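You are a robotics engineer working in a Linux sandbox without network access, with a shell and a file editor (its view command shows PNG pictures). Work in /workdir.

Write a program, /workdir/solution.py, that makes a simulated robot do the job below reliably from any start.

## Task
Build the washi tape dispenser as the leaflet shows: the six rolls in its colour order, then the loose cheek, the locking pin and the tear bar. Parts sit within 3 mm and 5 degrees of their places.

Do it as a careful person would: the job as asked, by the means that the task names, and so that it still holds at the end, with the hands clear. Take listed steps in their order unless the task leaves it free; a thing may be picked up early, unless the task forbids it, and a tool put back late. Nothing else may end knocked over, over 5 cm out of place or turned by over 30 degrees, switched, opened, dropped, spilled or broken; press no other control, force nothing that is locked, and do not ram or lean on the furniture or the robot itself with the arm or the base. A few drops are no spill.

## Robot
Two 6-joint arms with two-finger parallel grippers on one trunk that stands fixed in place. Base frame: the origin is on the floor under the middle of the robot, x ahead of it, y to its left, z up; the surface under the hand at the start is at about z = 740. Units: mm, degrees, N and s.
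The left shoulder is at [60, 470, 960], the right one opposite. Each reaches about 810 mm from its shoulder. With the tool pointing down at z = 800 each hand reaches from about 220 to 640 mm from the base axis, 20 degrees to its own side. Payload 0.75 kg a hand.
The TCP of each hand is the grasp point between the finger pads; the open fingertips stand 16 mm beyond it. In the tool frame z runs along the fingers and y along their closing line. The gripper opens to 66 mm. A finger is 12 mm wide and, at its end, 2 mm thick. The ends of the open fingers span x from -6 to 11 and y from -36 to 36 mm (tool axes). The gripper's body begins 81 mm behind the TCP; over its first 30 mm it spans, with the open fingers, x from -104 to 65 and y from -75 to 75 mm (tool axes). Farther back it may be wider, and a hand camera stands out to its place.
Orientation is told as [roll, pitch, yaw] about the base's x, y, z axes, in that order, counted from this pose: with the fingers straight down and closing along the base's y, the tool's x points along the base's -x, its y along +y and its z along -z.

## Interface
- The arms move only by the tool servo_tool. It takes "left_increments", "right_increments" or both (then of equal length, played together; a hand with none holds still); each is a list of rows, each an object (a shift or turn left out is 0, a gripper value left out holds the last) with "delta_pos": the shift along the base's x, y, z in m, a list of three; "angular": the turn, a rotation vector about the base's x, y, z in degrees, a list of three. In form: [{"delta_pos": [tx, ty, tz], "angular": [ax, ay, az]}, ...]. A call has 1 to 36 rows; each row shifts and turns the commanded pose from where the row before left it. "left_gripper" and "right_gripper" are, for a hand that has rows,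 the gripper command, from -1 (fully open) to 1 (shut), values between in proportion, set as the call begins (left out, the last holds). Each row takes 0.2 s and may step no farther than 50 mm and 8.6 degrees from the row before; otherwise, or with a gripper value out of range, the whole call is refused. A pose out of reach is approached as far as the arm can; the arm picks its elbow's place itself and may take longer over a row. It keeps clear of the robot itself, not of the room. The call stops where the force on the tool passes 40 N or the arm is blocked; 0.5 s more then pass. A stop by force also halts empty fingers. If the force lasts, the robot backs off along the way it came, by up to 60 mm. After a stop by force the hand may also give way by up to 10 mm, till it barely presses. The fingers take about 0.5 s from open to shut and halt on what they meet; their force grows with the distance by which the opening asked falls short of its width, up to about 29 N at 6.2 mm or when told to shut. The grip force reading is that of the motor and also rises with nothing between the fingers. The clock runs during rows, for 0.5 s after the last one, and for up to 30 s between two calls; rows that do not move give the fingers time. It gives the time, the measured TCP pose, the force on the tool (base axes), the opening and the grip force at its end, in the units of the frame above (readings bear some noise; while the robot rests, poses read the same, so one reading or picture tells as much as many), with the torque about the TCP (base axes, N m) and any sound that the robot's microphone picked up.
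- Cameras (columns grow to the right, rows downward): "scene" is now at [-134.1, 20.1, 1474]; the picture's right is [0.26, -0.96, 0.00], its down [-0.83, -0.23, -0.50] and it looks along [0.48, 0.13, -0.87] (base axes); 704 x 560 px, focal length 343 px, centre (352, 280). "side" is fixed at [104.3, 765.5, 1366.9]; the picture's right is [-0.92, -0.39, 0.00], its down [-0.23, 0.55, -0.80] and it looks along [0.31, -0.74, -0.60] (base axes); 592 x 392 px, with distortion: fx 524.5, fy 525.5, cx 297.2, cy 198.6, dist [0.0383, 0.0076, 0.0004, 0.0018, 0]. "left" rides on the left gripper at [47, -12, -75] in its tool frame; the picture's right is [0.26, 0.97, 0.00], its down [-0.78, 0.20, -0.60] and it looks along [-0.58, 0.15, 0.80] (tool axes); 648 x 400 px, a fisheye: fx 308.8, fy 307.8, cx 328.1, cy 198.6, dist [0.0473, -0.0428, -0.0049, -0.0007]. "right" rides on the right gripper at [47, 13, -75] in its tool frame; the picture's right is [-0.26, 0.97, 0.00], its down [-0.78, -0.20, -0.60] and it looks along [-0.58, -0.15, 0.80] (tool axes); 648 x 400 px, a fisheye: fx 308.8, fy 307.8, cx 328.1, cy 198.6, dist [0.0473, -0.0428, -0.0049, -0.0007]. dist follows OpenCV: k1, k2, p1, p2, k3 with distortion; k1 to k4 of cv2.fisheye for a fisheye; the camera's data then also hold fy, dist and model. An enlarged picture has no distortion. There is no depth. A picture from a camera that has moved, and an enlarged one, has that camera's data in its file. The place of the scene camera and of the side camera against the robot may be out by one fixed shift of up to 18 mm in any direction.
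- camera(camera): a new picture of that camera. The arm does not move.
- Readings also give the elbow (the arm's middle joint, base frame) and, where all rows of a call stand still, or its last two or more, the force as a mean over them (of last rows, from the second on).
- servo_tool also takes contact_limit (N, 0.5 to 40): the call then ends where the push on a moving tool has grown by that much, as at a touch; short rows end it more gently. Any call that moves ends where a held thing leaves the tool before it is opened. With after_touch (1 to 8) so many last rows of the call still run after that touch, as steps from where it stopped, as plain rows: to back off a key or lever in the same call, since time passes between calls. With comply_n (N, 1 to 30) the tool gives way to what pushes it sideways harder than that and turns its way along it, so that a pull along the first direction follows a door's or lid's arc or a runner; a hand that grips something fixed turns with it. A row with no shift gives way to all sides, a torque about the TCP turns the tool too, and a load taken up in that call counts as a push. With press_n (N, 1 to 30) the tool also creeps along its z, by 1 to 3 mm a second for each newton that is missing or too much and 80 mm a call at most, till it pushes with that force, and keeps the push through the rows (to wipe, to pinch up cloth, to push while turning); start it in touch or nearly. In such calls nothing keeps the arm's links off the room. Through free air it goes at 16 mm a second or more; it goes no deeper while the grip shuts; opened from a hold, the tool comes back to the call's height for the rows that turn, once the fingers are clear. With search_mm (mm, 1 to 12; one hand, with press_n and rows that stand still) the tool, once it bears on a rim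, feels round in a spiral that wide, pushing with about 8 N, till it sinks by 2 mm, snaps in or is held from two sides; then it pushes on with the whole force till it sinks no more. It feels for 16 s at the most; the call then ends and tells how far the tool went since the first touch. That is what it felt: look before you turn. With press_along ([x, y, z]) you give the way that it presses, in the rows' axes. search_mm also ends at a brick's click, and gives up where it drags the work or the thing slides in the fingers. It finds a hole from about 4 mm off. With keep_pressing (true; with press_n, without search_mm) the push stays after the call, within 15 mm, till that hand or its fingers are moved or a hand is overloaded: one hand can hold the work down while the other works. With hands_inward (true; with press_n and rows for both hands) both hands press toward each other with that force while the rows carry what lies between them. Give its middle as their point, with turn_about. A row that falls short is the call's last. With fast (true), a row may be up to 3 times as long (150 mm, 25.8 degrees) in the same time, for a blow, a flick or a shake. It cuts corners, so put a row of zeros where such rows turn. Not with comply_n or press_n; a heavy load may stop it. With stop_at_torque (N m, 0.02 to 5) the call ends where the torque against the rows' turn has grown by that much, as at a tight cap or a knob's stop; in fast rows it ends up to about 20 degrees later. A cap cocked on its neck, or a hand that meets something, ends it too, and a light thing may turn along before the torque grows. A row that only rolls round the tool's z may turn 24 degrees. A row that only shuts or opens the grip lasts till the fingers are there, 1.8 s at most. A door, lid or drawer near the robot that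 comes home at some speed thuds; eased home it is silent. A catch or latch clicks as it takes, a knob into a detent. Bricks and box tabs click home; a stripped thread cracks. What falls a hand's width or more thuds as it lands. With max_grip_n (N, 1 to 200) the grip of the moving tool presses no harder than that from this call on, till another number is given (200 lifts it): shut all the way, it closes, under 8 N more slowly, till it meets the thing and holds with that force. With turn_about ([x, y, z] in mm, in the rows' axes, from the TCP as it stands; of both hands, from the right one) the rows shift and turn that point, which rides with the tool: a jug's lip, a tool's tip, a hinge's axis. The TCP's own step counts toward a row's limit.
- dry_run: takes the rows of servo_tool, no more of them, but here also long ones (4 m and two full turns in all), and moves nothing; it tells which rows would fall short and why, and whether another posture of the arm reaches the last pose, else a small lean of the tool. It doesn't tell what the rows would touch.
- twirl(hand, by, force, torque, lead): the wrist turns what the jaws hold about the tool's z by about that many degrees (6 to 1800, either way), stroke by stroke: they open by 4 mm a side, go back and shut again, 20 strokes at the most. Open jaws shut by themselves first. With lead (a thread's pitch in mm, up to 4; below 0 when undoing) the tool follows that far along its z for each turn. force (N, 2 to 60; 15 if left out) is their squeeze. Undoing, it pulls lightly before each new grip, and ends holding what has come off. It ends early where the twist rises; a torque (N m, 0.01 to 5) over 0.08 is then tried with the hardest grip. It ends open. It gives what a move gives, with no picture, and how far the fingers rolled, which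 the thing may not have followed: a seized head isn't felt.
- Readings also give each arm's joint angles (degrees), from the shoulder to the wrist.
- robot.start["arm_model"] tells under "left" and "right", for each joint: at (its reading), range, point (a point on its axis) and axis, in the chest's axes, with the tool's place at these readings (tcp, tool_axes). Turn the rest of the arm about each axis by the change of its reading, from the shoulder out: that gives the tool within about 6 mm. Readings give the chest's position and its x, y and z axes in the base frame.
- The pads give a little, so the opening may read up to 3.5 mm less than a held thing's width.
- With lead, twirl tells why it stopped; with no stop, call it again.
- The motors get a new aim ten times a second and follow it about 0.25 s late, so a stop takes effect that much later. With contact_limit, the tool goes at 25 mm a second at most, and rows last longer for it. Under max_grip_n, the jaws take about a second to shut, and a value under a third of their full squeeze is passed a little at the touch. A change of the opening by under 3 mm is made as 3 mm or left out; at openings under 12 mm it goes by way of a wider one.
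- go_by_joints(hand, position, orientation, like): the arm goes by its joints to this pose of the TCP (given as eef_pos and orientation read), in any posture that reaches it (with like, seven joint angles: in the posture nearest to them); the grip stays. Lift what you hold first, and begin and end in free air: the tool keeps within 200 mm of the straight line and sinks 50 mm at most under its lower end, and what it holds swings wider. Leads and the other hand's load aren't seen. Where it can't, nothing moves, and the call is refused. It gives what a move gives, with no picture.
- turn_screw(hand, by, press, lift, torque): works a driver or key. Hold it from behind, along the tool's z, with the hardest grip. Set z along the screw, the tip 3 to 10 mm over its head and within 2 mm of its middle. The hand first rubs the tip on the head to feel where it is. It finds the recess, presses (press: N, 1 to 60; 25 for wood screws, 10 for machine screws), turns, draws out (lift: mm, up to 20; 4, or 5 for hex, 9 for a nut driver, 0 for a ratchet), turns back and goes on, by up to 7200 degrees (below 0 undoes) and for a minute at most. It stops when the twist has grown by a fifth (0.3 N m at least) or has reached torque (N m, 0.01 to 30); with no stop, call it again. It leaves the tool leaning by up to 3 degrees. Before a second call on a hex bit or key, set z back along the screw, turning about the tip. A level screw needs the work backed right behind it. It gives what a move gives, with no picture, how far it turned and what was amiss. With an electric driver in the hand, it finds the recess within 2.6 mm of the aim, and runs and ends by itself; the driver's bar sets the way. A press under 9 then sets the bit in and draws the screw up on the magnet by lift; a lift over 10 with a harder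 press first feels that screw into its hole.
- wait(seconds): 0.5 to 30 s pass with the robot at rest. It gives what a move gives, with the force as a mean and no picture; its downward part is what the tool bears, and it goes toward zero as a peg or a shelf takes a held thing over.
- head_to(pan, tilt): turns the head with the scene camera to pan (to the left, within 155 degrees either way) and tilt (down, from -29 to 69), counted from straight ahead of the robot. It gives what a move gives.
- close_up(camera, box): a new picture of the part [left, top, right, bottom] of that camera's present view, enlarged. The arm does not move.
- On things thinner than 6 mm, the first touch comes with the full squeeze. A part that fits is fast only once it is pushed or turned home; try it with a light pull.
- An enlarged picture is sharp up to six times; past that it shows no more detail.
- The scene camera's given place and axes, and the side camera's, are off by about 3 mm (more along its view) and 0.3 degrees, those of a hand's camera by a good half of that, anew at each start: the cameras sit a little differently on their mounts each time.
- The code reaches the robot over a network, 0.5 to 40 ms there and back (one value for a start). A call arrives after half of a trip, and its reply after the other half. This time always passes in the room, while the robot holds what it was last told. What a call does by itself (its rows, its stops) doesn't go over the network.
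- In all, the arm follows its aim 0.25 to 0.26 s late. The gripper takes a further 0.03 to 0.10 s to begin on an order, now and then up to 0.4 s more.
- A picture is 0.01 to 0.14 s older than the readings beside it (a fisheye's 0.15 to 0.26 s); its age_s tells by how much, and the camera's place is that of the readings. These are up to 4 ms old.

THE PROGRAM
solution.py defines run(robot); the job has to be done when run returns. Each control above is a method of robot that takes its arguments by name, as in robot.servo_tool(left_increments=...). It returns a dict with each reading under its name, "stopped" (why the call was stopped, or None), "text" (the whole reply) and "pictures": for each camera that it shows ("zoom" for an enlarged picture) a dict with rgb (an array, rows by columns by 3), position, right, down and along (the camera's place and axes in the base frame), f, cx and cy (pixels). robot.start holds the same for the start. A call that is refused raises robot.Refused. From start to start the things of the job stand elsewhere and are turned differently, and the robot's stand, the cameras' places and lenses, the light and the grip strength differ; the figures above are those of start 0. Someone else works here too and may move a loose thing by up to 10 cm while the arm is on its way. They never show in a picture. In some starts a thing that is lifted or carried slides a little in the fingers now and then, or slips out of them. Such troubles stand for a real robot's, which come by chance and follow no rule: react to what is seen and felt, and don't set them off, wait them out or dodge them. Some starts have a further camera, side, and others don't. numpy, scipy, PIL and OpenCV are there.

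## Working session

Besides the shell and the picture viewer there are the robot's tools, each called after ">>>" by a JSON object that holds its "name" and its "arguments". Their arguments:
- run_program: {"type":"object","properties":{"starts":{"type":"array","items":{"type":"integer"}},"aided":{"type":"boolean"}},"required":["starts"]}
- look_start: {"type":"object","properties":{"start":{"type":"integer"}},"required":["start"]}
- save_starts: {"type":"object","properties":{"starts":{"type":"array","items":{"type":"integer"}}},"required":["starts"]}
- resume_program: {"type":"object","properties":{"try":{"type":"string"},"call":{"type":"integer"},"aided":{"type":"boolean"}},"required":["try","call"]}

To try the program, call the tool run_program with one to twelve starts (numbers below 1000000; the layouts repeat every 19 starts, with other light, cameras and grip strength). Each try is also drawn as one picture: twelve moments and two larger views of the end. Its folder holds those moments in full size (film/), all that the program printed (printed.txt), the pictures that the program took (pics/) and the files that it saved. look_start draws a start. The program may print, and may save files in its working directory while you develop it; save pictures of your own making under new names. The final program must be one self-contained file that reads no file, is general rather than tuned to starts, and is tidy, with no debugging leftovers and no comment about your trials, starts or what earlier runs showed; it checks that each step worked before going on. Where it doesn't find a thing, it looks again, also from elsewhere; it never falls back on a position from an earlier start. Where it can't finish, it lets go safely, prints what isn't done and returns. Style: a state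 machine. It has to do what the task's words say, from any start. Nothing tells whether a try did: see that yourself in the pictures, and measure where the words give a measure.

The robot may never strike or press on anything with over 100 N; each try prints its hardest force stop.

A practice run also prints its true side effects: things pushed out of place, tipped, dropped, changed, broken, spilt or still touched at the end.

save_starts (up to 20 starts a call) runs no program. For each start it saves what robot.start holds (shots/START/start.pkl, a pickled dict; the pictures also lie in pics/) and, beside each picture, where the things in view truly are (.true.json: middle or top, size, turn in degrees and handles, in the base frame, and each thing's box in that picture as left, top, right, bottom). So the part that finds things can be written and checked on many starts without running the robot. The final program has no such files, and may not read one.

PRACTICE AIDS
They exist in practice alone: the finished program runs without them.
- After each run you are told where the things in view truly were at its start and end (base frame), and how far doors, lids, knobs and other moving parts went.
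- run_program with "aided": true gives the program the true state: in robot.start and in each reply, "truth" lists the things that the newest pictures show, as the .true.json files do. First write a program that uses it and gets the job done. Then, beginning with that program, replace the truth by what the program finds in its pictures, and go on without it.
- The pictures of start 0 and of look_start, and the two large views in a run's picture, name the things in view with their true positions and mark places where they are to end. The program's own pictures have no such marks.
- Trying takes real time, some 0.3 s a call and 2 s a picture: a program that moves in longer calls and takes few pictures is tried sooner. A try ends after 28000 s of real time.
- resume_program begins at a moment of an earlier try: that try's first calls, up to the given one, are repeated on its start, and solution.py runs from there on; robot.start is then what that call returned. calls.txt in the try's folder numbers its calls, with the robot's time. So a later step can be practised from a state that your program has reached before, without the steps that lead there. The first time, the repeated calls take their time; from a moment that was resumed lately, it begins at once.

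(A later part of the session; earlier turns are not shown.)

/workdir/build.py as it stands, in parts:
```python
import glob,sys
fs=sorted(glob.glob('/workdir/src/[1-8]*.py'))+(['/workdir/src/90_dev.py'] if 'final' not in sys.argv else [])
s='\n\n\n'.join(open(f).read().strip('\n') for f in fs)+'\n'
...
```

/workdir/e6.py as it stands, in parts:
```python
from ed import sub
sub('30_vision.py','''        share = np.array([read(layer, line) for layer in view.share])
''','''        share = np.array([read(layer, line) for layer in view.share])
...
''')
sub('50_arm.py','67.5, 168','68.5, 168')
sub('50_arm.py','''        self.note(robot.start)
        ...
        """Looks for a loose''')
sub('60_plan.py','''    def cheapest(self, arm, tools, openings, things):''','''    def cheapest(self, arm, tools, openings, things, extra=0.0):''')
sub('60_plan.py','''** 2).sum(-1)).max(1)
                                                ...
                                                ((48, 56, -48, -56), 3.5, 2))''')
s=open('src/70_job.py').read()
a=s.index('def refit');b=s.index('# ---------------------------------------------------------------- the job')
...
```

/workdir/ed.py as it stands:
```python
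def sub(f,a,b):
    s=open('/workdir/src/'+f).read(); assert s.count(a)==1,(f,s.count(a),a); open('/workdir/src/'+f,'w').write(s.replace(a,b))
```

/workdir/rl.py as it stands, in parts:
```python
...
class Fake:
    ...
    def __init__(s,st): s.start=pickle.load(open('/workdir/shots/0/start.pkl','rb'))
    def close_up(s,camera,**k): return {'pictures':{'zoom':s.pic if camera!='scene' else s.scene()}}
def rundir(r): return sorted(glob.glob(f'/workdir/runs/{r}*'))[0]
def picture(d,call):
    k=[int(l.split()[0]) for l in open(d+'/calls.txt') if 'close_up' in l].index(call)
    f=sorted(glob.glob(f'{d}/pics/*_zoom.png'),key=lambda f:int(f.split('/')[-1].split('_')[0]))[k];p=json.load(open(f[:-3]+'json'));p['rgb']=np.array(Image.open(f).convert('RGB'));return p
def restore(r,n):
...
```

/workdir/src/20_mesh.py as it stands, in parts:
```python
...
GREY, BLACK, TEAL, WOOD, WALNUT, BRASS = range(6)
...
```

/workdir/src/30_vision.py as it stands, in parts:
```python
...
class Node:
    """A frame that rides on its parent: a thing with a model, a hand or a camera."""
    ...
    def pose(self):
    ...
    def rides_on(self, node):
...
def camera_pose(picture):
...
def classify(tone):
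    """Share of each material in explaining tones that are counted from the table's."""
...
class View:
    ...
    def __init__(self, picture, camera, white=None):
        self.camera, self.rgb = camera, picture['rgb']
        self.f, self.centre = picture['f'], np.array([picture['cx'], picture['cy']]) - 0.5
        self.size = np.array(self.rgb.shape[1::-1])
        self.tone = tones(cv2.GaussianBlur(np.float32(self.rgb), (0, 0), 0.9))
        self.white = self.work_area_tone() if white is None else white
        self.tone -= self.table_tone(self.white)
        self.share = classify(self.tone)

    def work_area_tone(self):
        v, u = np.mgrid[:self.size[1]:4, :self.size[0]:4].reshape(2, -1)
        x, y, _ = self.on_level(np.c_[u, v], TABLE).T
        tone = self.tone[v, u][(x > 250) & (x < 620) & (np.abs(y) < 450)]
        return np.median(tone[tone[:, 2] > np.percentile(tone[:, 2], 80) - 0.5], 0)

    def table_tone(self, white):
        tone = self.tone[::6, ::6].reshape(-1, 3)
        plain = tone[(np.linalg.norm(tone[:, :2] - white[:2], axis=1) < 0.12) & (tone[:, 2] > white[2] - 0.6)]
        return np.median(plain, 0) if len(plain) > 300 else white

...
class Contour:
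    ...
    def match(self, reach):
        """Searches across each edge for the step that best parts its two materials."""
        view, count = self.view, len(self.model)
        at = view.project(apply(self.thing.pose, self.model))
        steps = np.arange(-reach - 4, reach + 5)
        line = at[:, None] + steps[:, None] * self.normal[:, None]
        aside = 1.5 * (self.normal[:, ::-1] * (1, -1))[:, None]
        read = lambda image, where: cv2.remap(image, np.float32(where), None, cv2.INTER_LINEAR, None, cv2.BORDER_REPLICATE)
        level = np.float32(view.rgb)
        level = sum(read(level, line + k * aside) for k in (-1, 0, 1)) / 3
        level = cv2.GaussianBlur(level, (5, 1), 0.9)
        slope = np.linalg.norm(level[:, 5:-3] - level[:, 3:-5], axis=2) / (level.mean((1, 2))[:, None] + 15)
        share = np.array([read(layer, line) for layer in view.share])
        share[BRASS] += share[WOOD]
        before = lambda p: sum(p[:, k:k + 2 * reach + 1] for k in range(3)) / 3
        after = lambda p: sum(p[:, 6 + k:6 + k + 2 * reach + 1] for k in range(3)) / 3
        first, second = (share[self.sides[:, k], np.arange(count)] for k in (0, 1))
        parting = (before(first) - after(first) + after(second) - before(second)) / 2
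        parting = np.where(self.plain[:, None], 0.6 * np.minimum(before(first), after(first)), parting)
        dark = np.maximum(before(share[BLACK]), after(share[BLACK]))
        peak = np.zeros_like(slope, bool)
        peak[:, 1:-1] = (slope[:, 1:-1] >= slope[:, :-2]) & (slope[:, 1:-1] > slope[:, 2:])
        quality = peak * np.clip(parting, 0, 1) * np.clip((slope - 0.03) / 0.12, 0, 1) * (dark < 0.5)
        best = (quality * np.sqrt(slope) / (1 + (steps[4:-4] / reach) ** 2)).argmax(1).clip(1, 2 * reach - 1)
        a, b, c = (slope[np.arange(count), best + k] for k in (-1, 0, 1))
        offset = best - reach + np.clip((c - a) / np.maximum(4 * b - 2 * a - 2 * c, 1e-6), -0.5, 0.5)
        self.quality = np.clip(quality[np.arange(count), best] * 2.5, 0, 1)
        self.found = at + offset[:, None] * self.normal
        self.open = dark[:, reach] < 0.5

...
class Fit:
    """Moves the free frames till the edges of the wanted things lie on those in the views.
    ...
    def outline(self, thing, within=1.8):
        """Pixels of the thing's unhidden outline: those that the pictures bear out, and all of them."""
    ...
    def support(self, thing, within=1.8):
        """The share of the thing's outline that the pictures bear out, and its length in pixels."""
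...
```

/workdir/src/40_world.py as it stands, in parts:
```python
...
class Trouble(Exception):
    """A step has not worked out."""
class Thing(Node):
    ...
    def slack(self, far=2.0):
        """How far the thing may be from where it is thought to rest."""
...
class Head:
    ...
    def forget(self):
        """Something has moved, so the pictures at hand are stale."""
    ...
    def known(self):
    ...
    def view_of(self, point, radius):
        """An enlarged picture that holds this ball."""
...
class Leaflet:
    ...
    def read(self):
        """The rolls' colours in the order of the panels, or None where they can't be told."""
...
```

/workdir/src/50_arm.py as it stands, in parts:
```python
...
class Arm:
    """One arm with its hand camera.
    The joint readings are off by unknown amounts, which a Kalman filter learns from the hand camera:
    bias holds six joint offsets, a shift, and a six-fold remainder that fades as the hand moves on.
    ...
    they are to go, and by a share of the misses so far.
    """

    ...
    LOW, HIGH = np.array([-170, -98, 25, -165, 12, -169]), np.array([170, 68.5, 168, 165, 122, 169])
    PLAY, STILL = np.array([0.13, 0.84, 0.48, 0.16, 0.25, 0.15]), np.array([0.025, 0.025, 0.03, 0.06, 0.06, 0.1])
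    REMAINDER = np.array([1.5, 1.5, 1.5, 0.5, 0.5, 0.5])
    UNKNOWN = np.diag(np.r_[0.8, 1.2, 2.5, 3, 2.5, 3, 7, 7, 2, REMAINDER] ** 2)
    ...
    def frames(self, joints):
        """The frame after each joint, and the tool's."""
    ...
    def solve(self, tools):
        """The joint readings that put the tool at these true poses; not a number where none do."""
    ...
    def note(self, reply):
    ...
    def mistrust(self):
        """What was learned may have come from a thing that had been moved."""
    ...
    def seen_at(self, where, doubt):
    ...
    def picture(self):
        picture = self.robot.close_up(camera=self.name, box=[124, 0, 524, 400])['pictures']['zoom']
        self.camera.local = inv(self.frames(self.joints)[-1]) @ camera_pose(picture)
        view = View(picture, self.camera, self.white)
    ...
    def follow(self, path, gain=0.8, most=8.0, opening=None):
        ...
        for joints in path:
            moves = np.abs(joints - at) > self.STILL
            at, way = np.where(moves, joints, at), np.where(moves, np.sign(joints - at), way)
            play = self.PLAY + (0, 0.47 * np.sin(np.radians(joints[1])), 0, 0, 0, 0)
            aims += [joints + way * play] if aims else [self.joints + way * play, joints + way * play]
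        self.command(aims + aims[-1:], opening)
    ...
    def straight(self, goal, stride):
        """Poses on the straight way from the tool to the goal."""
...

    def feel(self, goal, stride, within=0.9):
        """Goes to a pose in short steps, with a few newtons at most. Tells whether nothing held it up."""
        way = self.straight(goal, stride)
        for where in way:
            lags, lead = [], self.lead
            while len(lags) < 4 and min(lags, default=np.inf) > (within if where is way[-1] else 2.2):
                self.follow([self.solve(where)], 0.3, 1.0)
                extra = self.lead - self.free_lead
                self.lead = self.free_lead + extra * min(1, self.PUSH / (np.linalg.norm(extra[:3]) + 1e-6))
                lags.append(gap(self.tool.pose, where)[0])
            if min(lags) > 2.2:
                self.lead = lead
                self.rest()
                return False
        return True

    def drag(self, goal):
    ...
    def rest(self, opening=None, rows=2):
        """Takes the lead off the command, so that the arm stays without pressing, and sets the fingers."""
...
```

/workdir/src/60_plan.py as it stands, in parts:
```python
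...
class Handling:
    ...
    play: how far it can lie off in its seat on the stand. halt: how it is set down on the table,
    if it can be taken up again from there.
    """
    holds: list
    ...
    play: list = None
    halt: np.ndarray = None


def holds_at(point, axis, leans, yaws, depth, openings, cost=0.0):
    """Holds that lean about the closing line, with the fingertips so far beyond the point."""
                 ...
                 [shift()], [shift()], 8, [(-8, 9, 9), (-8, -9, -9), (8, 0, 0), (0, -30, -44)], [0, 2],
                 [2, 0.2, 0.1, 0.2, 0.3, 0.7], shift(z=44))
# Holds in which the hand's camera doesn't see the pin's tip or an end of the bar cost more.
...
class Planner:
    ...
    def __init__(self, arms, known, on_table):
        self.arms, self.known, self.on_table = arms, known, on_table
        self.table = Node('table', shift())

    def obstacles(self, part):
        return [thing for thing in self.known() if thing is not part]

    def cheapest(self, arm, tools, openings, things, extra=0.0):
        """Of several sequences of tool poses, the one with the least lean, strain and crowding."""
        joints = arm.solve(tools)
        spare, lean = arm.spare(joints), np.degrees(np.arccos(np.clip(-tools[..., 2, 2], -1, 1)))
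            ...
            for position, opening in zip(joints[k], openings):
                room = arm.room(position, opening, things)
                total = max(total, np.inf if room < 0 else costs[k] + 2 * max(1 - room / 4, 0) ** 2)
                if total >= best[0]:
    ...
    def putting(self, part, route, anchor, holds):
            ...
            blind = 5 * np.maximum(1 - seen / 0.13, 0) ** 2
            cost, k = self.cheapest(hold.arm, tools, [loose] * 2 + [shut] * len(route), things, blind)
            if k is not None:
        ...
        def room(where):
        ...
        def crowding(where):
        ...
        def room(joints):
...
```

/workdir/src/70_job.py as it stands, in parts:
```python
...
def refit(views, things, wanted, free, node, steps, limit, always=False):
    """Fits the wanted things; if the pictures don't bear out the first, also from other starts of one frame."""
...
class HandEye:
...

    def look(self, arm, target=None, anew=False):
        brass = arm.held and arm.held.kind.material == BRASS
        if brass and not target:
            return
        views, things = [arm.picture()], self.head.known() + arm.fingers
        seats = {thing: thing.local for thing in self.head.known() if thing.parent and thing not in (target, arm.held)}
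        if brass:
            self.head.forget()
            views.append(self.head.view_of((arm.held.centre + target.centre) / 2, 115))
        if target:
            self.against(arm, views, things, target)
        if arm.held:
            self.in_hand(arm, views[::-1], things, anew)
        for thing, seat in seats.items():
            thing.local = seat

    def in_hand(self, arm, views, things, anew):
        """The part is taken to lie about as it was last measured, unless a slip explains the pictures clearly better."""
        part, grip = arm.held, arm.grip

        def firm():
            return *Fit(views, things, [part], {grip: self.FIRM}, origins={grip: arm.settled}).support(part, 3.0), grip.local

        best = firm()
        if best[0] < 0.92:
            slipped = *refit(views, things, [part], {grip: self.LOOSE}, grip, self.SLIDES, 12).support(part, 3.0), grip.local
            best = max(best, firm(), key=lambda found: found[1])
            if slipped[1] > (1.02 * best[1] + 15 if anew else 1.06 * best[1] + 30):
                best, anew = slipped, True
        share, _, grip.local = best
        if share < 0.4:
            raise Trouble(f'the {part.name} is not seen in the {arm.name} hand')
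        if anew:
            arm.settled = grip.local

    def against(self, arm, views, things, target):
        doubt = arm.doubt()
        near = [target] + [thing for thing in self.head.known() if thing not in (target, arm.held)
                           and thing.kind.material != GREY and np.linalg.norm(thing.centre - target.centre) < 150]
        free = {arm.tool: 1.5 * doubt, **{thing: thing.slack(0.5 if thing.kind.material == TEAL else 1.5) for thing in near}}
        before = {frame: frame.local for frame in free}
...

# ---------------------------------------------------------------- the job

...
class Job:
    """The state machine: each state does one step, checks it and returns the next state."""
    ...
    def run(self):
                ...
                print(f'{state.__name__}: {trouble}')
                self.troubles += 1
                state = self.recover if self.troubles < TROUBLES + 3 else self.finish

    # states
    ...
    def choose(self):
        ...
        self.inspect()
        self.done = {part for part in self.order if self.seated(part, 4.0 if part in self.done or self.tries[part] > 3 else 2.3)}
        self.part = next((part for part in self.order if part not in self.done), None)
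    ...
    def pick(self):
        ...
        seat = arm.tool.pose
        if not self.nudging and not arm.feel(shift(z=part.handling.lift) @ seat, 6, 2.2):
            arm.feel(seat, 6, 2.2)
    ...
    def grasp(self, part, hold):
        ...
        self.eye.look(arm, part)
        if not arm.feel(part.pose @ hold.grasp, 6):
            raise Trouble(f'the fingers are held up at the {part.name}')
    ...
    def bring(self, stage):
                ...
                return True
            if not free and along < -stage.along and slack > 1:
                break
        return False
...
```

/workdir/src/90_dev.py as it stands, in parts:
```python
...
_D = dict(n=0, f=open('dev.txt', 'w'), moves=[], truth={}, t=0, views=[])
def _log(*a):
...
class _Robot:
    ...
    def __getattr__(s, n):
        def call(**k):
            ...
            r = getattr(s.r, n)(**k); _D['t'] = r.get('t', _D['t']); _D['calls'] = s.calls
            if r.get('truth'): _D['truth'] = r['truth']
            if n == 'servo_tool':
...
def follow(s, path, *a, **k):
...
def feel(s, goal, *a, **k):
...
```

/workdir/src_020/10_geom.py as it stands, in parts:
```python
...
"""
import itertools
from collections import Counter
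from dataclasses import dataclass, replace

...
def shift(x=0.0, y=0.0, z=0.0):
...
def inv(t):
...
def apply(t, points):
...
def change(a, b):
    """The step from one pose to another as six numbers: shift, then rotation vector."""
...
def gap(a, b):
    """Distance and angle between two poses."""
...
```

```bash
cd /workdir; cp -r src src_022; python3 - <<'E'
from ed import sub
sub('30_vision.py','''        self.share = classify(self.tone)

''','''        self.share = classify(self.tone)
        shadow = self.plate_shadow()
        self.share[BLACK] -= shadow
        self.share[GREY] += shadow

    def plate_shadow(self):
        """Narrow dark strips beside the stand's plate are table in shadow, not parts of the robot."""
        strips = cv2.morphologyEx(self.share[BLACK], cv2.MORPH_TOPHAT, np.ones((15, 15), np.uint8))
        plate = cv2.erode(np.uint8(self.share[TEAL] > 0.5), np.ones((5, 5), np.uint8))
        return strips * cv2.dilate(plate, np.ones((31, 31), np.uint8))

''')
sub('30_vision.py','''        share[BRASS] += share[WOOD]
        before = lambda p: sum(p[:, k:k + 2 * reach + 1] for k in range(3)) / 3
        after = lambda p: sum(p[:, 6 + k:6 + k + 2 * reach + 1] for k in range(3)) / 3
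        first, second = (share[self.sides[:, k], np.arange(count)] for k in (0, 1))
        parting = (before(first) - after(first) + after(second) - before(second)) / 2
        parting = np.where(self.plain[:, None], 0.6 * np.minimum(before(first), after(first)), parting)
''','''        before = lambda p: sum(p[:, k:k + 2 * reach + 1] for k in range(3)) / 3
        after = lambda p: sum(p[:, 6 + k:6 + k + 2 * reach + 1] for k in range(3)) / 3

        def parts():
            first, second = (share[self.sides[:, k], np.arange(count)] for k in (0, 1))
            return np.where(self.plain[:, None], 0.6 * np.minimum(before(first), after(first)),
                            (before(first) - after(first) + after(second) - before(second)) / 2)

        parting = parts()
        share[BRASS] += share[WOOD]  # pale brass has the tone of wood
        parting = np.maximum(parting, parts())
''')
s=open('src/70_job.py').read()
a=s.index('    def look(self, arm, target=None, anew=False):');b=s.index('# ---------------------------------------------------------------- the job')
s=s[:a]+'''    def look(self, arm, target=None, anew=False):
        brass = arm.held and arm.held.kind.material == BRASS
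        if brass and not target:
            return
        views, things = [arm.picture()], self.head.known() + arm.fingers
        seats = {thing: thing.local for thing in self.head.known() if thing.parent and thing not in (target, arm.held)}
        if brass:
            self.head.forget()
            views.append(self.head.view_of((arm.held.centre + target.centre) / 2, 115))
        near = [] if not target else [target] + [
            thing for thing in self.head.known() if thing not in (target, arm.held)
            and thing.kind.material != GREY and np.linalg.norm(thing.centre - target.centre) < 150]
        free = {arm.tool: 1.5 * arm.doubt(), **{thing: thing.slack(0.5 if thing.kind.material == TEAL else 1.5) for thing in near}}
        before = {frame: frame.local for frame in free}
        try:
            doubt = self.against(arm, views, things, near, free) if target else None
            if arm.held:
                self.in_hand(arm, views[::-1], things, anew, *((near, free, before) if brass else ([], {}, {})))
            if target:
                arm.seen_at(arm.tool.local, doubt)
        except Trouble:
            seats = before
            raise
        finally:
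            for frame, local in seats.items():
                frame.local = local

    def in_hand(self, arm, views, things, anew, near, free, origins):
        """The part is taken to lie about as it was last measured, unless a slip explains the pictures clearly better."""
        part, grip = arm.held, arm.grip

        def firm(origin):
            fit = Fit(views, things, [part] + near, {grip: self.FIRM, **free}, origins={grip: origin, **origins})
            return *fit.support(part, 3.0), {frame: frame.local for frame in (grip, *free)}

        best = firm(arm.settled)
        if best[0] < 0.92:
            refit(views, things, [part], {grip: self.LOOSE}, grip, self.SLIDES, 12)
            slipped = firm(grip.local)
            best = max(best, firm(arm.settled), key=lambda found: found[1])
            if slipped[1] > (1.02 * best[1] + 15 if anew else 1.06 * best[1] + 30):
                best, anew = slipped, True
        if best[0] < 0.4:
            grip.local = arm.settled
            raise Trouble(f'the {part.name} is not seen in the {arm.name} hand')
        for frame, local in best[2].items():
            frame.local = local
        if anew:
            arm.settled = grip.local

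    def against(self, arm, views, things, near, free):
        """Fits the hand against the first of the near things and its neighbours; tells how sure that is."""
        target, doubt, before = near[0], arm.doubt(), arm.tool.local
        rolls = [np.r_[0, 0, 0, arm.tool.pose[:3, 2] * a] for a in ((0, -4, 4, -8, 8) if doubt[3:].max() > 1.5 else (0,))]
        limit = 25 + 5 * doubt[:3].max() + 12 * doubt[3:].max()
        fit = refit(views, things, near, free, arm.tool, rolls, limit, doubt[:3].max() > 2.5)
        agreed, total = np.sum([fit.outline(thing) for thing in near if thing.rides_on(target)], axis=0)
        surprise = lambda mm, degrees: np.linalg.norm(change(before, arm.tool.local) / (doubt + np.repeat([mm, degrees], 3)))
        found = agreed > total / 2 - 40 and sum(fit.outline(thing)[0] for thing in near) > 150 and surprise(3.0, 1.2) < 5
        if not found or surprise(1.0, 0.3) > 4:
            arm.mistrust()
        if not found:
            raise Trouble(f'the {target.name} is not where it was')
        return fit.doubt[arm.tool]


'''+s[b:]
open('src/70_job.py','w').write(s)
E
python3 build.py; cat load.py; cat r6.py
```

```text
1925 lines
import glob,pickle,time,sys
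for f in sorted(glob.glob('/workdir/src/[1-8]*.py')): exec(compile(open(f).read(),f,'exec'))
from PIL import Image
from vm import m as montage
np.set_printoptions(linewidth=200,suppress=True,precision=2)
def overlay(v,things,wanted=None,s=1):
    im=cv2.resize(v.rgb,None,fx=s,fy=s,interpolation=cv2.INTER_CUBIC)
    for c in v.contours(things,wanted or things):
        for p,pl in zip(v.project(apply(c.thing.pose,c.model)),c.plain): cv2.circle(im,tuple(np.round(((p+.5)*s-.5)*8).astype(int).tolist()),7,(0,255,255) if pl else(255,0,255),-1,cv2.LINE_AA,3)
    return im
# sequential replay: r6.py RUN n0 n1 [flags]  (carries the estimates of the new code along)
exec(open('/workdir/rl.py').read())
np.set_printoptions(precision=1)
def replay(r,n0,n1,show=()):
    d=rundir(r);LL={l['n']:l for l in pickle.load(open(d+'/looks.pkl','rb'))};M=pickle.load(open(d+'/moves.pkl','rb'))
    log={int(l.split()[2]):float(l.split()[0]) for l in open(d+'/dev.txt') if l.split()[1:2]==['look']}
    job,arm,target=restore(r,n0);ims=[];prev=None;nt=-9
    def move(joints,opening):
        before=arm.tool.local;arm.joints,arm.opening=joints,opening;arm.tool.local=arm.tool_at(joints)
        keep=np.exp(-np.linalg.norm(change(before,arm.tool.local)/np.repeat([200,60],3)));fade=np.r_[np.ones(9),np.full(6,keep)]
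        arm.bias*=fade;arm.spread=arm.spread*np.outer(fade,fade)+np.diag((1-fade**2)*np.r_[np.zeros(9),arm.REMAINDER**2]);arm.tool.local=arm.tool_at(joints)
        for f,sd in zip(arm.fingers,(1,-1)): f.local=shift(y=sd*opening/2)
    for n in range(n0,n1+1):
        if n not in LL or n not in log: continue
        L=LL[n];h=[k for k,(loc,par) in enumerate(L['things']) if par=='grip']
        if h and not arm.held:
            ms=[m for m in M if log[prev]<m[1]<=log[n]];k=int(np.argmax([b[1]-a[1]>2.2 and not (a[9] and a[9][0]!=0.3) for a,b in zip(ms,ms[1:])]+[True]))
            z=[arm.frames(m[2])[-1][2,3] for m in ms];move(ms[int(np.argmin(z))][2],L['opening'])
            part=job.head.things[h[0]];arm.take(part,inv(L['things'][h[0]][0]),arm.tool.pose);print('take',change(shift(),arm.grip.local));nt=n
        move(L['joints'],L['opening']);job.robot.pic=picture(d,L['call']);prev=n
        target=job.head.things[L['target']] if L['target'] is not None else None;g=arm.grip.local;t0=arm.tool.local;notes=[]
        global Fit
        _r=Fit
        def Fit(views,things,wanted,*a,**k):
            f=_r(views,things,wanted,*a,**k);x=wanted[0].name[0]+'%.2f/%d'%f.support(wanted[0])
            if sum(y[0]==x[0] for y in notes)<2: notes.append(x)
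            return f
        try: job.eye.look(arm,target,n<=nt+1);e=''
        except Trouble as x: e=str(x)
        Fit=_r
        rel=inv(target.pose)@arm.held.pose if arm.held and target else None
        s=f"{n} {' '.join(notes)} grip {change(g,arm.grip.local) if arm.held else ''} tool {change(t0,arm.tool.local)} "+(f"at {rel[:3,3]} {rotvec(rel)}" if rel is not None else '')+e
        print(__import__('re').sub(r'\.(?=[ \]])','',' '.join(s.split())).replace('[ ','[').replace(' ]',']'))
        if n in show: ims.append(overlay(arm.picture(),job.head.known()+arm.fingers,[t for t in job.head.known() if t.name!='deck']))
    if ims: montage(ims,'pics/a.png',min(len(ims),3),520)
if __name__=='__main__': replay(sys.argv[1],int(sys.argv[2]),int(sys.argv[3]),[int(x) for x in sys.argv[4:]])
```

```bash
cd /workdir; cat > r11.py <<'E'
# r11.py RUNPREFIX part-substring [starts]: sequential replay of held looks; prints share and the grip's change per look
exec(open('/workdir/rl.py').read())
def seqs(d,names):
    LL=list({l['n']:l for l in pickle.load(open(d+'/looks.pkl','rb'))}.values());job=Job(Fake(0));out=[];last=None
    log={int(l.split()[2]) for l in open(d+'/dev.txt') if l.split()[1:2]==['look']}
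    for L in LL:
        h=[job.head.things[k].name for k,(loc,par) in enumerate(L['things']) if par=='grip']
        if not h: last=None;continue
        if L['n'] not in log or L['target'] is None or not any(n in h[0] for n in names): continue
        if last!=h[0]: out.append((h[0],[]))
        out[-1][1].append(L);last=h[0]
    return out
_F=Fit;lastfit=[]
for d in sorted(glob.glob(f'runs/{sys.argv[1]}_*')):
    if sys.argv[3:] and d.split('start')[1] not in sys.argv[3:]: continue
    for name,Ls in seqs(d,sys.argv[2].split(',')):
        s=f'{d[-2:]} {name[:3]} {Ls[0]["n"]}:';g=None
        for L in Ls:
            job,arm,target=restore(d[5:],L['n'])
            if g is not None: arm.grip.local,arm.settled=g
            g0=arm.grip.local
            try: job.eye.look(arm,target,L['anew']);e=''
            except Trouble as x: e='!' if 'seen' in str(x) else '!!'
            views=[arm.picture()]+(job.head.views if arm.held.kind.material==BRASS else [])
            f=Fit(views,job.head.known()+arm.fingers,[arm.held],{arm.grip:[0]*6},(3,));k=arm.held.handling.keys
            mv=np.linalg.norm(apply(arm.grip.local@arm.held.local,k)-apply(g0@arm.held.local,k),axis=1).max()
            s+=' %d/%.1f%s'%(100*f.support(arm.held,3)[0],mv,e);g=arm.grip.local,arm.settled
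        print(s,flush=True)
E
(python3 r11.py 022 pin,bar 38 40 41 42 45 47 > /tmp/a.txt & python3 r11.py 022 pin,bar 50 52 54 55 56 > /tmp/b.txt; wait); cat /tmp/a.txt /tmp/b.txt
```

```text
Still running in the background as job /tmp/bash_jobs.1000/5d6dabbc348d (pid 6941).
```

```bash
cat /tmp/a.txt /tmp/b.txt; top -bn1 | head -12
```

```text
38 pin 62: 93/1.6 84/0.6 84/0.4 87/0.1 68/0.5 87/0.2
38 tea 79: 86/0.6 87/0.4 90/0.1 87/0.3 86/0.5 80/0.5
40 pin 69: 97/0.7 96/1.0 96/0.9 94/0.9 96/0.5 90/2.3 88/0.7 52/0.2
40 tea 80: 95/0.7 90/0.7 96/1.3 93/0.9 95/0.7
41 pin 78: 97/1.1 97/0.7 97/0.8 97/0.6 91/0.4 91/0.5
41 tea 91: 91/4.2 93/1.0 89/0.6 89/0.3 90/0.4
42 pin 89: 95/1.6 89/1.2 90/0.8 90/0.6 91/0.5 94/1.2 94/0.6 73/1.1
42 tea 100: 90/3.2 92/0.7 76/5.7 80/1.5 89/3.6 85/1.0 91/0.8 87/3.4 84/0.6
45 pin 80: 97/16.9 92/0.4 87/0.3 81/0.6 73/0.4 73/0.5 74/1.1
45 tea 90: 96/0.5 93/0.4 93/0.4 94/0.6 92/0.5 92/0.8 78/0.5
47 pin 78: 90/0.5 87/0.6 91/0.2 93/0.3 91/2.0 83/1.0 86/1.2 90/0.8 82/0.9 80/0.2 89/0.4
50 pin 67: 95/3.0 90/1.1 95/0.1 91/1.1 89/0.4 85/0.2
50 tea 76: 89/3.1 65/5.0 87/0.8 83/0.4 81/0.6 77/1.7 83/0.9
52 pin 73: 91/2.1 97/0.8 97/0.6 97/0.6 97/0.3 98/0.2 98/0.4 95/0.4 98/0.3 97/0.5 97/0.2 98/0.3 97/0.5 97/2.9 95/2.5 89/0.4
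52 tea 92: 79/2.9 66/0.5 71/0.1 66/0.3 73/0.2 56/0.2 74/0.6 69/0.2 64/2.9 70/0.3 66/0.1
54 pin 72: 94/1.3 89/0.8 85/0.4 85/0.4 81/0.2 84/0.4 95/0.3 93/0.8 87/0.9
54 tea 84: 86/1.3 85/0.3 84/0.3 85/0.4 86/0.1 87/0.2 86/0.8 84/1.1 85/0.2 85/0.5
55 pin 76: 93/0.7 92/1.1 89/0.1 92/0.4 94/0.2 93/0.4 76/4.0
top - 04:35:31 up  7:32,  0 users,  load average: 3.61, 3.16, 1.94
Tasks: 84 total, 3 running, 81 sleep, 0 d-sleep, 0 stopped, 0 zombie
%Cpu(s): 95.3 us,  2.3 sy,  0.0 ni,  0.0 id,  0.0 wa,  0.0 hi,  0.0 si,  2.3 st 
MiB Mem :   3984.7 total,   1835.2 free,   1987.0 used,    403.0 buff/cache     
MiB Swap:      0.0 total,      0.0 free,      0.0 used.   1997.7 avail Mem 

  PID USER      PR  NI    VIRT    RES    SHR S  %CPU  %MEM     TIME+ COMMAND
 6946 agent     20   0 1213968 825844  53748 R 131.2  20.2   9:22.33 python3.13
 6945 agent     20   0 1329296 941200  53940 R  51.6  23.1   9:27.05 python3.13
    1 root      10 -10   66480  14212  10128 S   0.0   0.3   2:13.63 process_a+
    2 root      20   0       0      0      0 S   0.0   0.0   0:00.01 kthreadd
    3 root      20   0       0      0      0 S   0.0   0.0   0:00.00 pool_work+
```

```bash
cd /workdir; kill -- -$(cat /tmp/bash_jobs.1000/5d6dabbc348d/pid); tail -n 3 /tmp/a.txt /tmp/b.txt; cat > c7.py <<'E'
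exec(open('/workdir/rl.py').read())
np.set_printoptions(precision=1)
arm={n:Arm(Fake(0),n) for n in('left','right')}
for d in sorted(glob.glob(f'runs/{sys.argv[1]}_*')):
    calls=[int(l.split()[0]) for l in open(d+'/calls.txt') if 'close_up' in l];fs=sorted(glob.glob(f'{d}/pics/*_zoom.json'),key=lambda f:int(f.split('/')[-1].split('_')[0]))
    out={'left':[],'right':[]}
    for L in pickle.load(open(d+'/looks.pkl','rb')):
        if L['call'] not in calls: continue
        p=json.load(open(fs[calls.index(L['call'])]));c=inv(arm[L['arm']].frames(L['joints'])[-1])@camera_pose(p)
        if np.linalg.norm(c[:3,3])<200: out[L['arm']].append((L['n'],c[:3,3]))
    s=''
    for n,o in out.items():
        P=np.array([x[1] for x in o]);e=np.linalg.norm(P-np.median(P,0),axis=1);s+=f" {n[0]} med {np.median(e):.2f} "+' '.join(f'{x[0]}:{k:.1f}' for x,k in zip(o,e) if k>0.8)
    print(d[-2:],s)
print({k:v for k,v in p.items() if k in('age_s','t')},p.keys())
E
python3 c7.py 022; sed -n '838,843p' runs/022_start42/calls.txt | cut -c1-200
```

```text
==> /tmp/a.txt <==
45 tea 90: 96/0.5 93/0.4 93/0.4 94/0.6 92/0.5 92/0.8 78/0.5
47 pin 78: 90/0.5 87/0.6 91/0.2 93/0.3 91/2.0 83/1.0 86/1.2 90/0.8 82/0.9 80/0.2 89/0.4
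47 tea 92: 93/2.0 88/0.6 90/0.4 88/0.7 88/0.5 79/0.4

==> /tmp/b.txt <==
54 pin 72: 94/1.3 89/0.8 85/0.4 85/0.4 81/0.2 84/0.4 95/0.3 93/0.8 87/0.9
54 tea 84: 86/1.3 85/0.3 84/0.3 85/0.4 86/0.1 87/0.2 86/0.8 84/1.1 85/0.2 85/0.5
55 pin 76: 93/0.7 92/1.1 89/0.1 92/0.4 94/0.2 93/0.4 76/4.0
38  l med 0.45 11:1.1 12:1.1 21:1.0 22:1.1 37:1.0 38:0.8 62:1.1 63:1.1 64:1.0 65:1.0 66:1.1 67:1.0 70:0.9 73:1.3 77:1.2 r med 0.57 31:1.0 47:0.9 48:0.8 50:0.8 56:0.8
40  l med 0.37 3:0.9 4:1.0 26:0.8 r med 0.32 
41  l med 0.32 30:1.8 31:1.7 47:1.7 48:1.8 76:1.5 77:1.5 r med 0.44 9:0.8 11:1.1 12:0.9 13:1.1 15:1.0 70:0.9 73:0.8
42  l med 0.38 15:1.0 16:1.1 17:1.2 18:1.0 19:1.1 20:1.4 21:1.3 23:1.1 24:1.3 51:1.2 52:1.4 81:0.9 82:1.0 83:1.0 84:1.1 85:0.9 96:0.8 r med 0.30 6:0.9 7:1.0 41:1.0 42:1.2 70:1.0 71:0.9
43  l med 0.30 3:1.1 4:1.2 r med 0.50 6:0.8 30:0.9 31:1.2 32:1.2 35:1.1 38:1.2 42:1.1 45:1.1 48:1.2
45  l med 0.36 20:0.9 21:0.9 71:0.8 r med 0.29 41:0.9 65:0.9 66:0.8
47  l med 0.38 23:1.3 24:1.3 31:1.2 32:1.1 35:1.3 36:1.2 52:1.1 53:0.9 81:0.8 90:1.3 91:1.4 r med 0.42 6:1.1 7:1.2 14:1.1 15:1.2 61:1.2 62:0.9 70:0.8 74:0.9
50  l med 0.36 24:1.6 25:1.3 67:1.1 68:1.1 69:1.1 70:1.2 71:1.0 72:1.0 r med 0.25 3:1.4 4:1.3 57:1.3 58:1.1 60:1.0 61:1.1 63:1.0
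52  l med 0.30 3:1.1 4:1.3 r med 0.39 18:0.9 25:0.9 43:0.9
54  l med 0.27 27:0.9 28:1.1 45:1.2 46:1.4 r med 0.43 6:1.1 7:1.1 36:1.0 37:1.0 53:1.1 54:1.2 62:0.8 63:1.0 64:1.1 65:1.4 66:1.0 67:0.9 68:1.2
55  l med 0.35 20:0.9 21:1.0 29:0.9 30:0.9 72:0.9 81:0.9 r med 0.23 10:0.9 62:0.8
56  l med 0.31 14:1.1 15:1.6 25:1.4 26:1.3 43:1.6 44:1.7 73:0.9 74:1.1 75:0.8 76:0.9 77:0.8 78:0.9 r med 0.47 10:0.8
{'age_s': 0.224} dict_keys(['position', 'right', 'down', 'along', 'f', 'cx', 'cy', 'age_s'])
838 1145.7 s servo_tool
839 1146.8 s servo_tool
840 1146.8 s close_up
841 1147.0 s close_up
842 1152.1 s servo_tool
843 1153.2 s servo_tool
```

```bash
cd /workdir; head -20 src/10_geom.py; python3 - <<'E'
from ed import sub
sub('50_arm.py','''        picture = self.robot.close_up(camera=self.name, box=[124, 0, 524, 400])['pictures']['zoom']
''','''        """The hand camera's pictures are late, so the arm first comes to rest."""
        time.sleep(0.4)
        reply = self.robot.close_up(camera=self.name, box=[124, 0, 524, 400])
        picture = reply['pictures']['zoom']
        if self.name + '_eef_pos' in reply:
            self.note(reply)
''')
sub('50_arm.py','''    PLAY, STILL = np.array([0.13, 0.84, 0.48, 0.16, 0.25, 0.15]), np.array([0.025, 0.025, 0.03, 0.06, 0.06, 0.1])
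''','''    STILL = np.array([0.025, 0.025, 0.03, 0.06, 0.06, 0.1])
    PLAY, SLUGGISH = np.array([0.14, 0.84, 0.28, 0.14, 0.15, 0.15]), np.array([0.04, 0.12, 0.3, 0.08, 0.12, 0.06])
''')
sub('50_arm.py','''            moves = np.abs(joints - at) > self.STILL
            at, way = np.where(moves, joints, at), np.where(moves, np.sign(joints - at), way)
            play = self.PLAY + (0, 0.47 * np.sin(np.radians(joints[1])), 0, 0, 0, 0)
''','''            step = np.abs(joints - at)
            at, way = np.where(step > self.STILL, joints, at), np.where(step > self.STILL, np.sign(joints - at), way)
            play = self.PLAY + self.SLUGGISH * np.minimum(step, 1) + (0, 0.47 * np.sin(np.radians(joints[1])), 0, 0, 0, 0)
''')
sub('50_arm.py','''    def feel(self, goal, stride, within=0.9):
        """Goes to a pose in short steps, with a few newtons at most. Tells whether nothing held it up."""
        way = self.straight(goal, stride)
        for where in way:
            lags, lead = [], self.lead
            while len(lags) < 4 and min(lags, default=np.inf) > (within if where is way[-1] else 2.2):
                self.follow([self.solve(where)], 0.3, 1.0)
                extra = self.lead - self.free_lead
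                self.lead = self.free_lead + extra * min(1, self.PUSH / (np.linalg.norm(extra[:3]) + 1e-6))
                lags.append(gap(self.tool.pose, where)[0])
            if min(lags) > 2.2:
                self.lead = lead
                self.rest()
                return False
        return True
''','''    def feel(self, goal, stride, within=0.9, tries=4):
        """Goes to a pose in short steps, with a few newtons at most. Tells whether nothing held it up."""
        way = self.straight(goal, stride)
        for where in way:
            lags, lead = [], self.lead
            for _ in range(tries):
                self.follow([self.solve(where)], 0.3, 1.0)
                extra = self.lead - self.free_lead
                self.lead = self.free_lead + extra * min(1, self.PUSH / (np.linalg.norm(extra[:3]) + 1e-6))
                lags.append(change(self.tool.pose, where)[:3])
                if np.linalg.norm(lags[-1]) < (within if where is way[-1] else 2.2):
                    break
            if np.linalg.norm([*lags, np.mean(lags, axis=0)], axis=1).min() > 2.2:
                self.lead = lead
                self.rest()
                return False
        return True
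''')
sub('70_job.py','''arm.feel(shift(z=part.handling.lift) @ seat, 6, 2.2):''','''arm.feel(shift(z=part.handling.lift) @ seat, 6, 2.2, 9):''')
sub('70_job.py','''        if not arm.feel(part.pose @ hold.grasp, 6):''','''        if not arm.feel(part.pose @ hold.grasp, 6, tries=5):''')
sub('70_job.py','''            if not free and along < -stage.along and slack > 1:
                break''','''            if along < -stage.along and (not free and slack > 1 or along < -6 and across > 4):
                break''')
sub('70_job.py','''4.0 if part in self.done or self.tries[part] > 3 else 2.3)}''','''4.0 if self.tries[part] > 3 else 2.7 if part in self.done else 2.3)}''')
# snags
sub('60_plan.py','''        self.table = Node('table', shift())
''','''        self.table = Node('table', shift())
        self.snags = []
''')
sub('60_plan.py','''    def cheapest(self, arm, tools, openings, things, extra=0.0):
        """Of several sequences of tool poses, the one with the least lean, strain and crowding."""
''','''    def cheapest(self, arm, tools, openings, things, extra=0.0, berth=0.0):
        """Of several sequences of tool poses, the one with the least lean, strain and crowding.

        Poses like those in which a step has failed cost more.
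        """
        for snag in self.snags:
            alike = (tools[..., :3, :3] * snag[:3, :3]).sum((-1, -2)) > 1 + 2 * np.cos(np.radians(15))
            extra = extra + 1.2 * (alike & (np.linalg.norm(tools[..., :3, 3] - snag[:3, 3], axis=-1) < 45)).any(1)
''')
sub('60_plan.py','''                room = arm.room(position, opening, things)
                total''','''                room = arm.room(position, opening, things) - berth
                total''')
sub('60_plan.py','''[shut] * len(route), things, blind)''','''[shut] * len(route), things, blind, handling.berth)''')
sub('60_plan.py','''    if it can be taken up again from there.
''','''    if it can be taken up again from there. berth: the more room that the fingers leave as they set it.
''')
sub('60_plan.py','''    halt: np.ndarray = None

''','''    halt: np.ndarray = None
    berth: float = 0.0

''')
sub('60_plan.py','''[2, 0.2, 0.1, 0.2, 0.3, 0.7], shift(z=44))''','''[2, 0.2, 0.1, 0.2, 0.3, 0.7], shift(z=44), 1.5)''')
sub('70_job.py','''                self.troubles += 1
''','''                self.troubles += 1
                self.planner.snags += [self.arm.tool.pose] if self.arm else []
''')
s=open('src/10_geom.py').read().replace('import itertools\n','import itertools\nimport time\n');open('src/10_geom.py','w').write(s)
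sub('90_dev.py','''            if r.get('truth')''','''            if n == 'close_up' and 'keys' not in _D: _D['keys'] = 1; _log('close_up keys', list(r))
            if r.get('truth')''')
E
python3 build.py; (DRAW=1 timeout 500 python3 p1.py 2 3 4 7 12 > /tmp/a.txt &  DRAW=1 timeout 500 python3 p1.py 14 16 17 18 10 > /tmp/b.txt; wait); cat /tmp/a.txt /tmp/b.txt
```

```text
"""Builds the washi tape dispenser: six rolls in the leaflet's order, cheek, pin and tear bar.

Every part has a small polygon model. Models are fitted to enlarged pictures, first of the head
camera to find things, then of the hand cameras to set a held part against the stand. Lengths are
in mm, angles in degrees, poses are 4x4 matrices in the base frame.
"""
import itertools
from collections import Counter
from dataclasses import dataclass, replace

import cv2
import numpy as np
from scipy.spatial.transform import Rotation


# ---------------------------------------------------------------- poses

def unit(v):
    return np.asarray(v, float) / (np.linalg.norm(v) + 1e-12)

1944 lines
 2  496   44   -81 | r5.3 l7.5l2.2 l8.2l2.8 r2.2 l7.7r2.5 r1.8 r3.8 l6.9 l0.2 686 616 626 630 18s
 3  387  -21   -48 | r1.3 r1.3 lT8.1r0.7 r0.9 r4.3 r1.3 r1.5 r6.6 l0.2 676 625 551 518 21s
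 4  360    0    69 | r5.0l1.1 l0.6 l0.6 r4.5l0.6 l0.6 r6.2 rT11.8l0.1 l0.5 l0.6 112.0 left 0.0 18s
 7  330   15    94 | r4.5l1.2 l0.6 l0.6 r3.0 l0.6 r2.9 rT9.4l0.6 l0.4 l0.0 127.0 left 0.2 10s
12  330  -45    94 | r2.2 l0.9 l0.8 r1.3 l0.7 r1.3 r3.7 l0.4 l0.4 105.0 right 0.3 6s
14  465   15   -19 | r4.0 r2.9 r4.6 r3.3 r3.0 r3.0 r8.2 l8.1 l1.0 55.0 left 0.9 14s
16  360  -45    63 | r4.4r1.1 l0.9 l0.7 r2.8 l0.7 r2.8 rT11.4l0.8 l0.4 l5.1 169.0 right 1.6 11s
17  345  -45    82 | rT12.9r3.4 l0.9 l1.7 r2.4 l0.7 l2.7 rT10.1l0.2 l0.4 l1.5 104.0 left 0.2 19s
18  345  -45   109 | r1.4 l1.1 l0.9 r1.1 l0.6 r1.0 r1.9 l0.4 l0.3 77.0 right 0.2 6s
10  330  -45    94 | r2.2 l0.9 l0.7 r1.3 l0.6 r1.3 r1.7 l0.4 l0.4 148.0 left 0.7 5s
```

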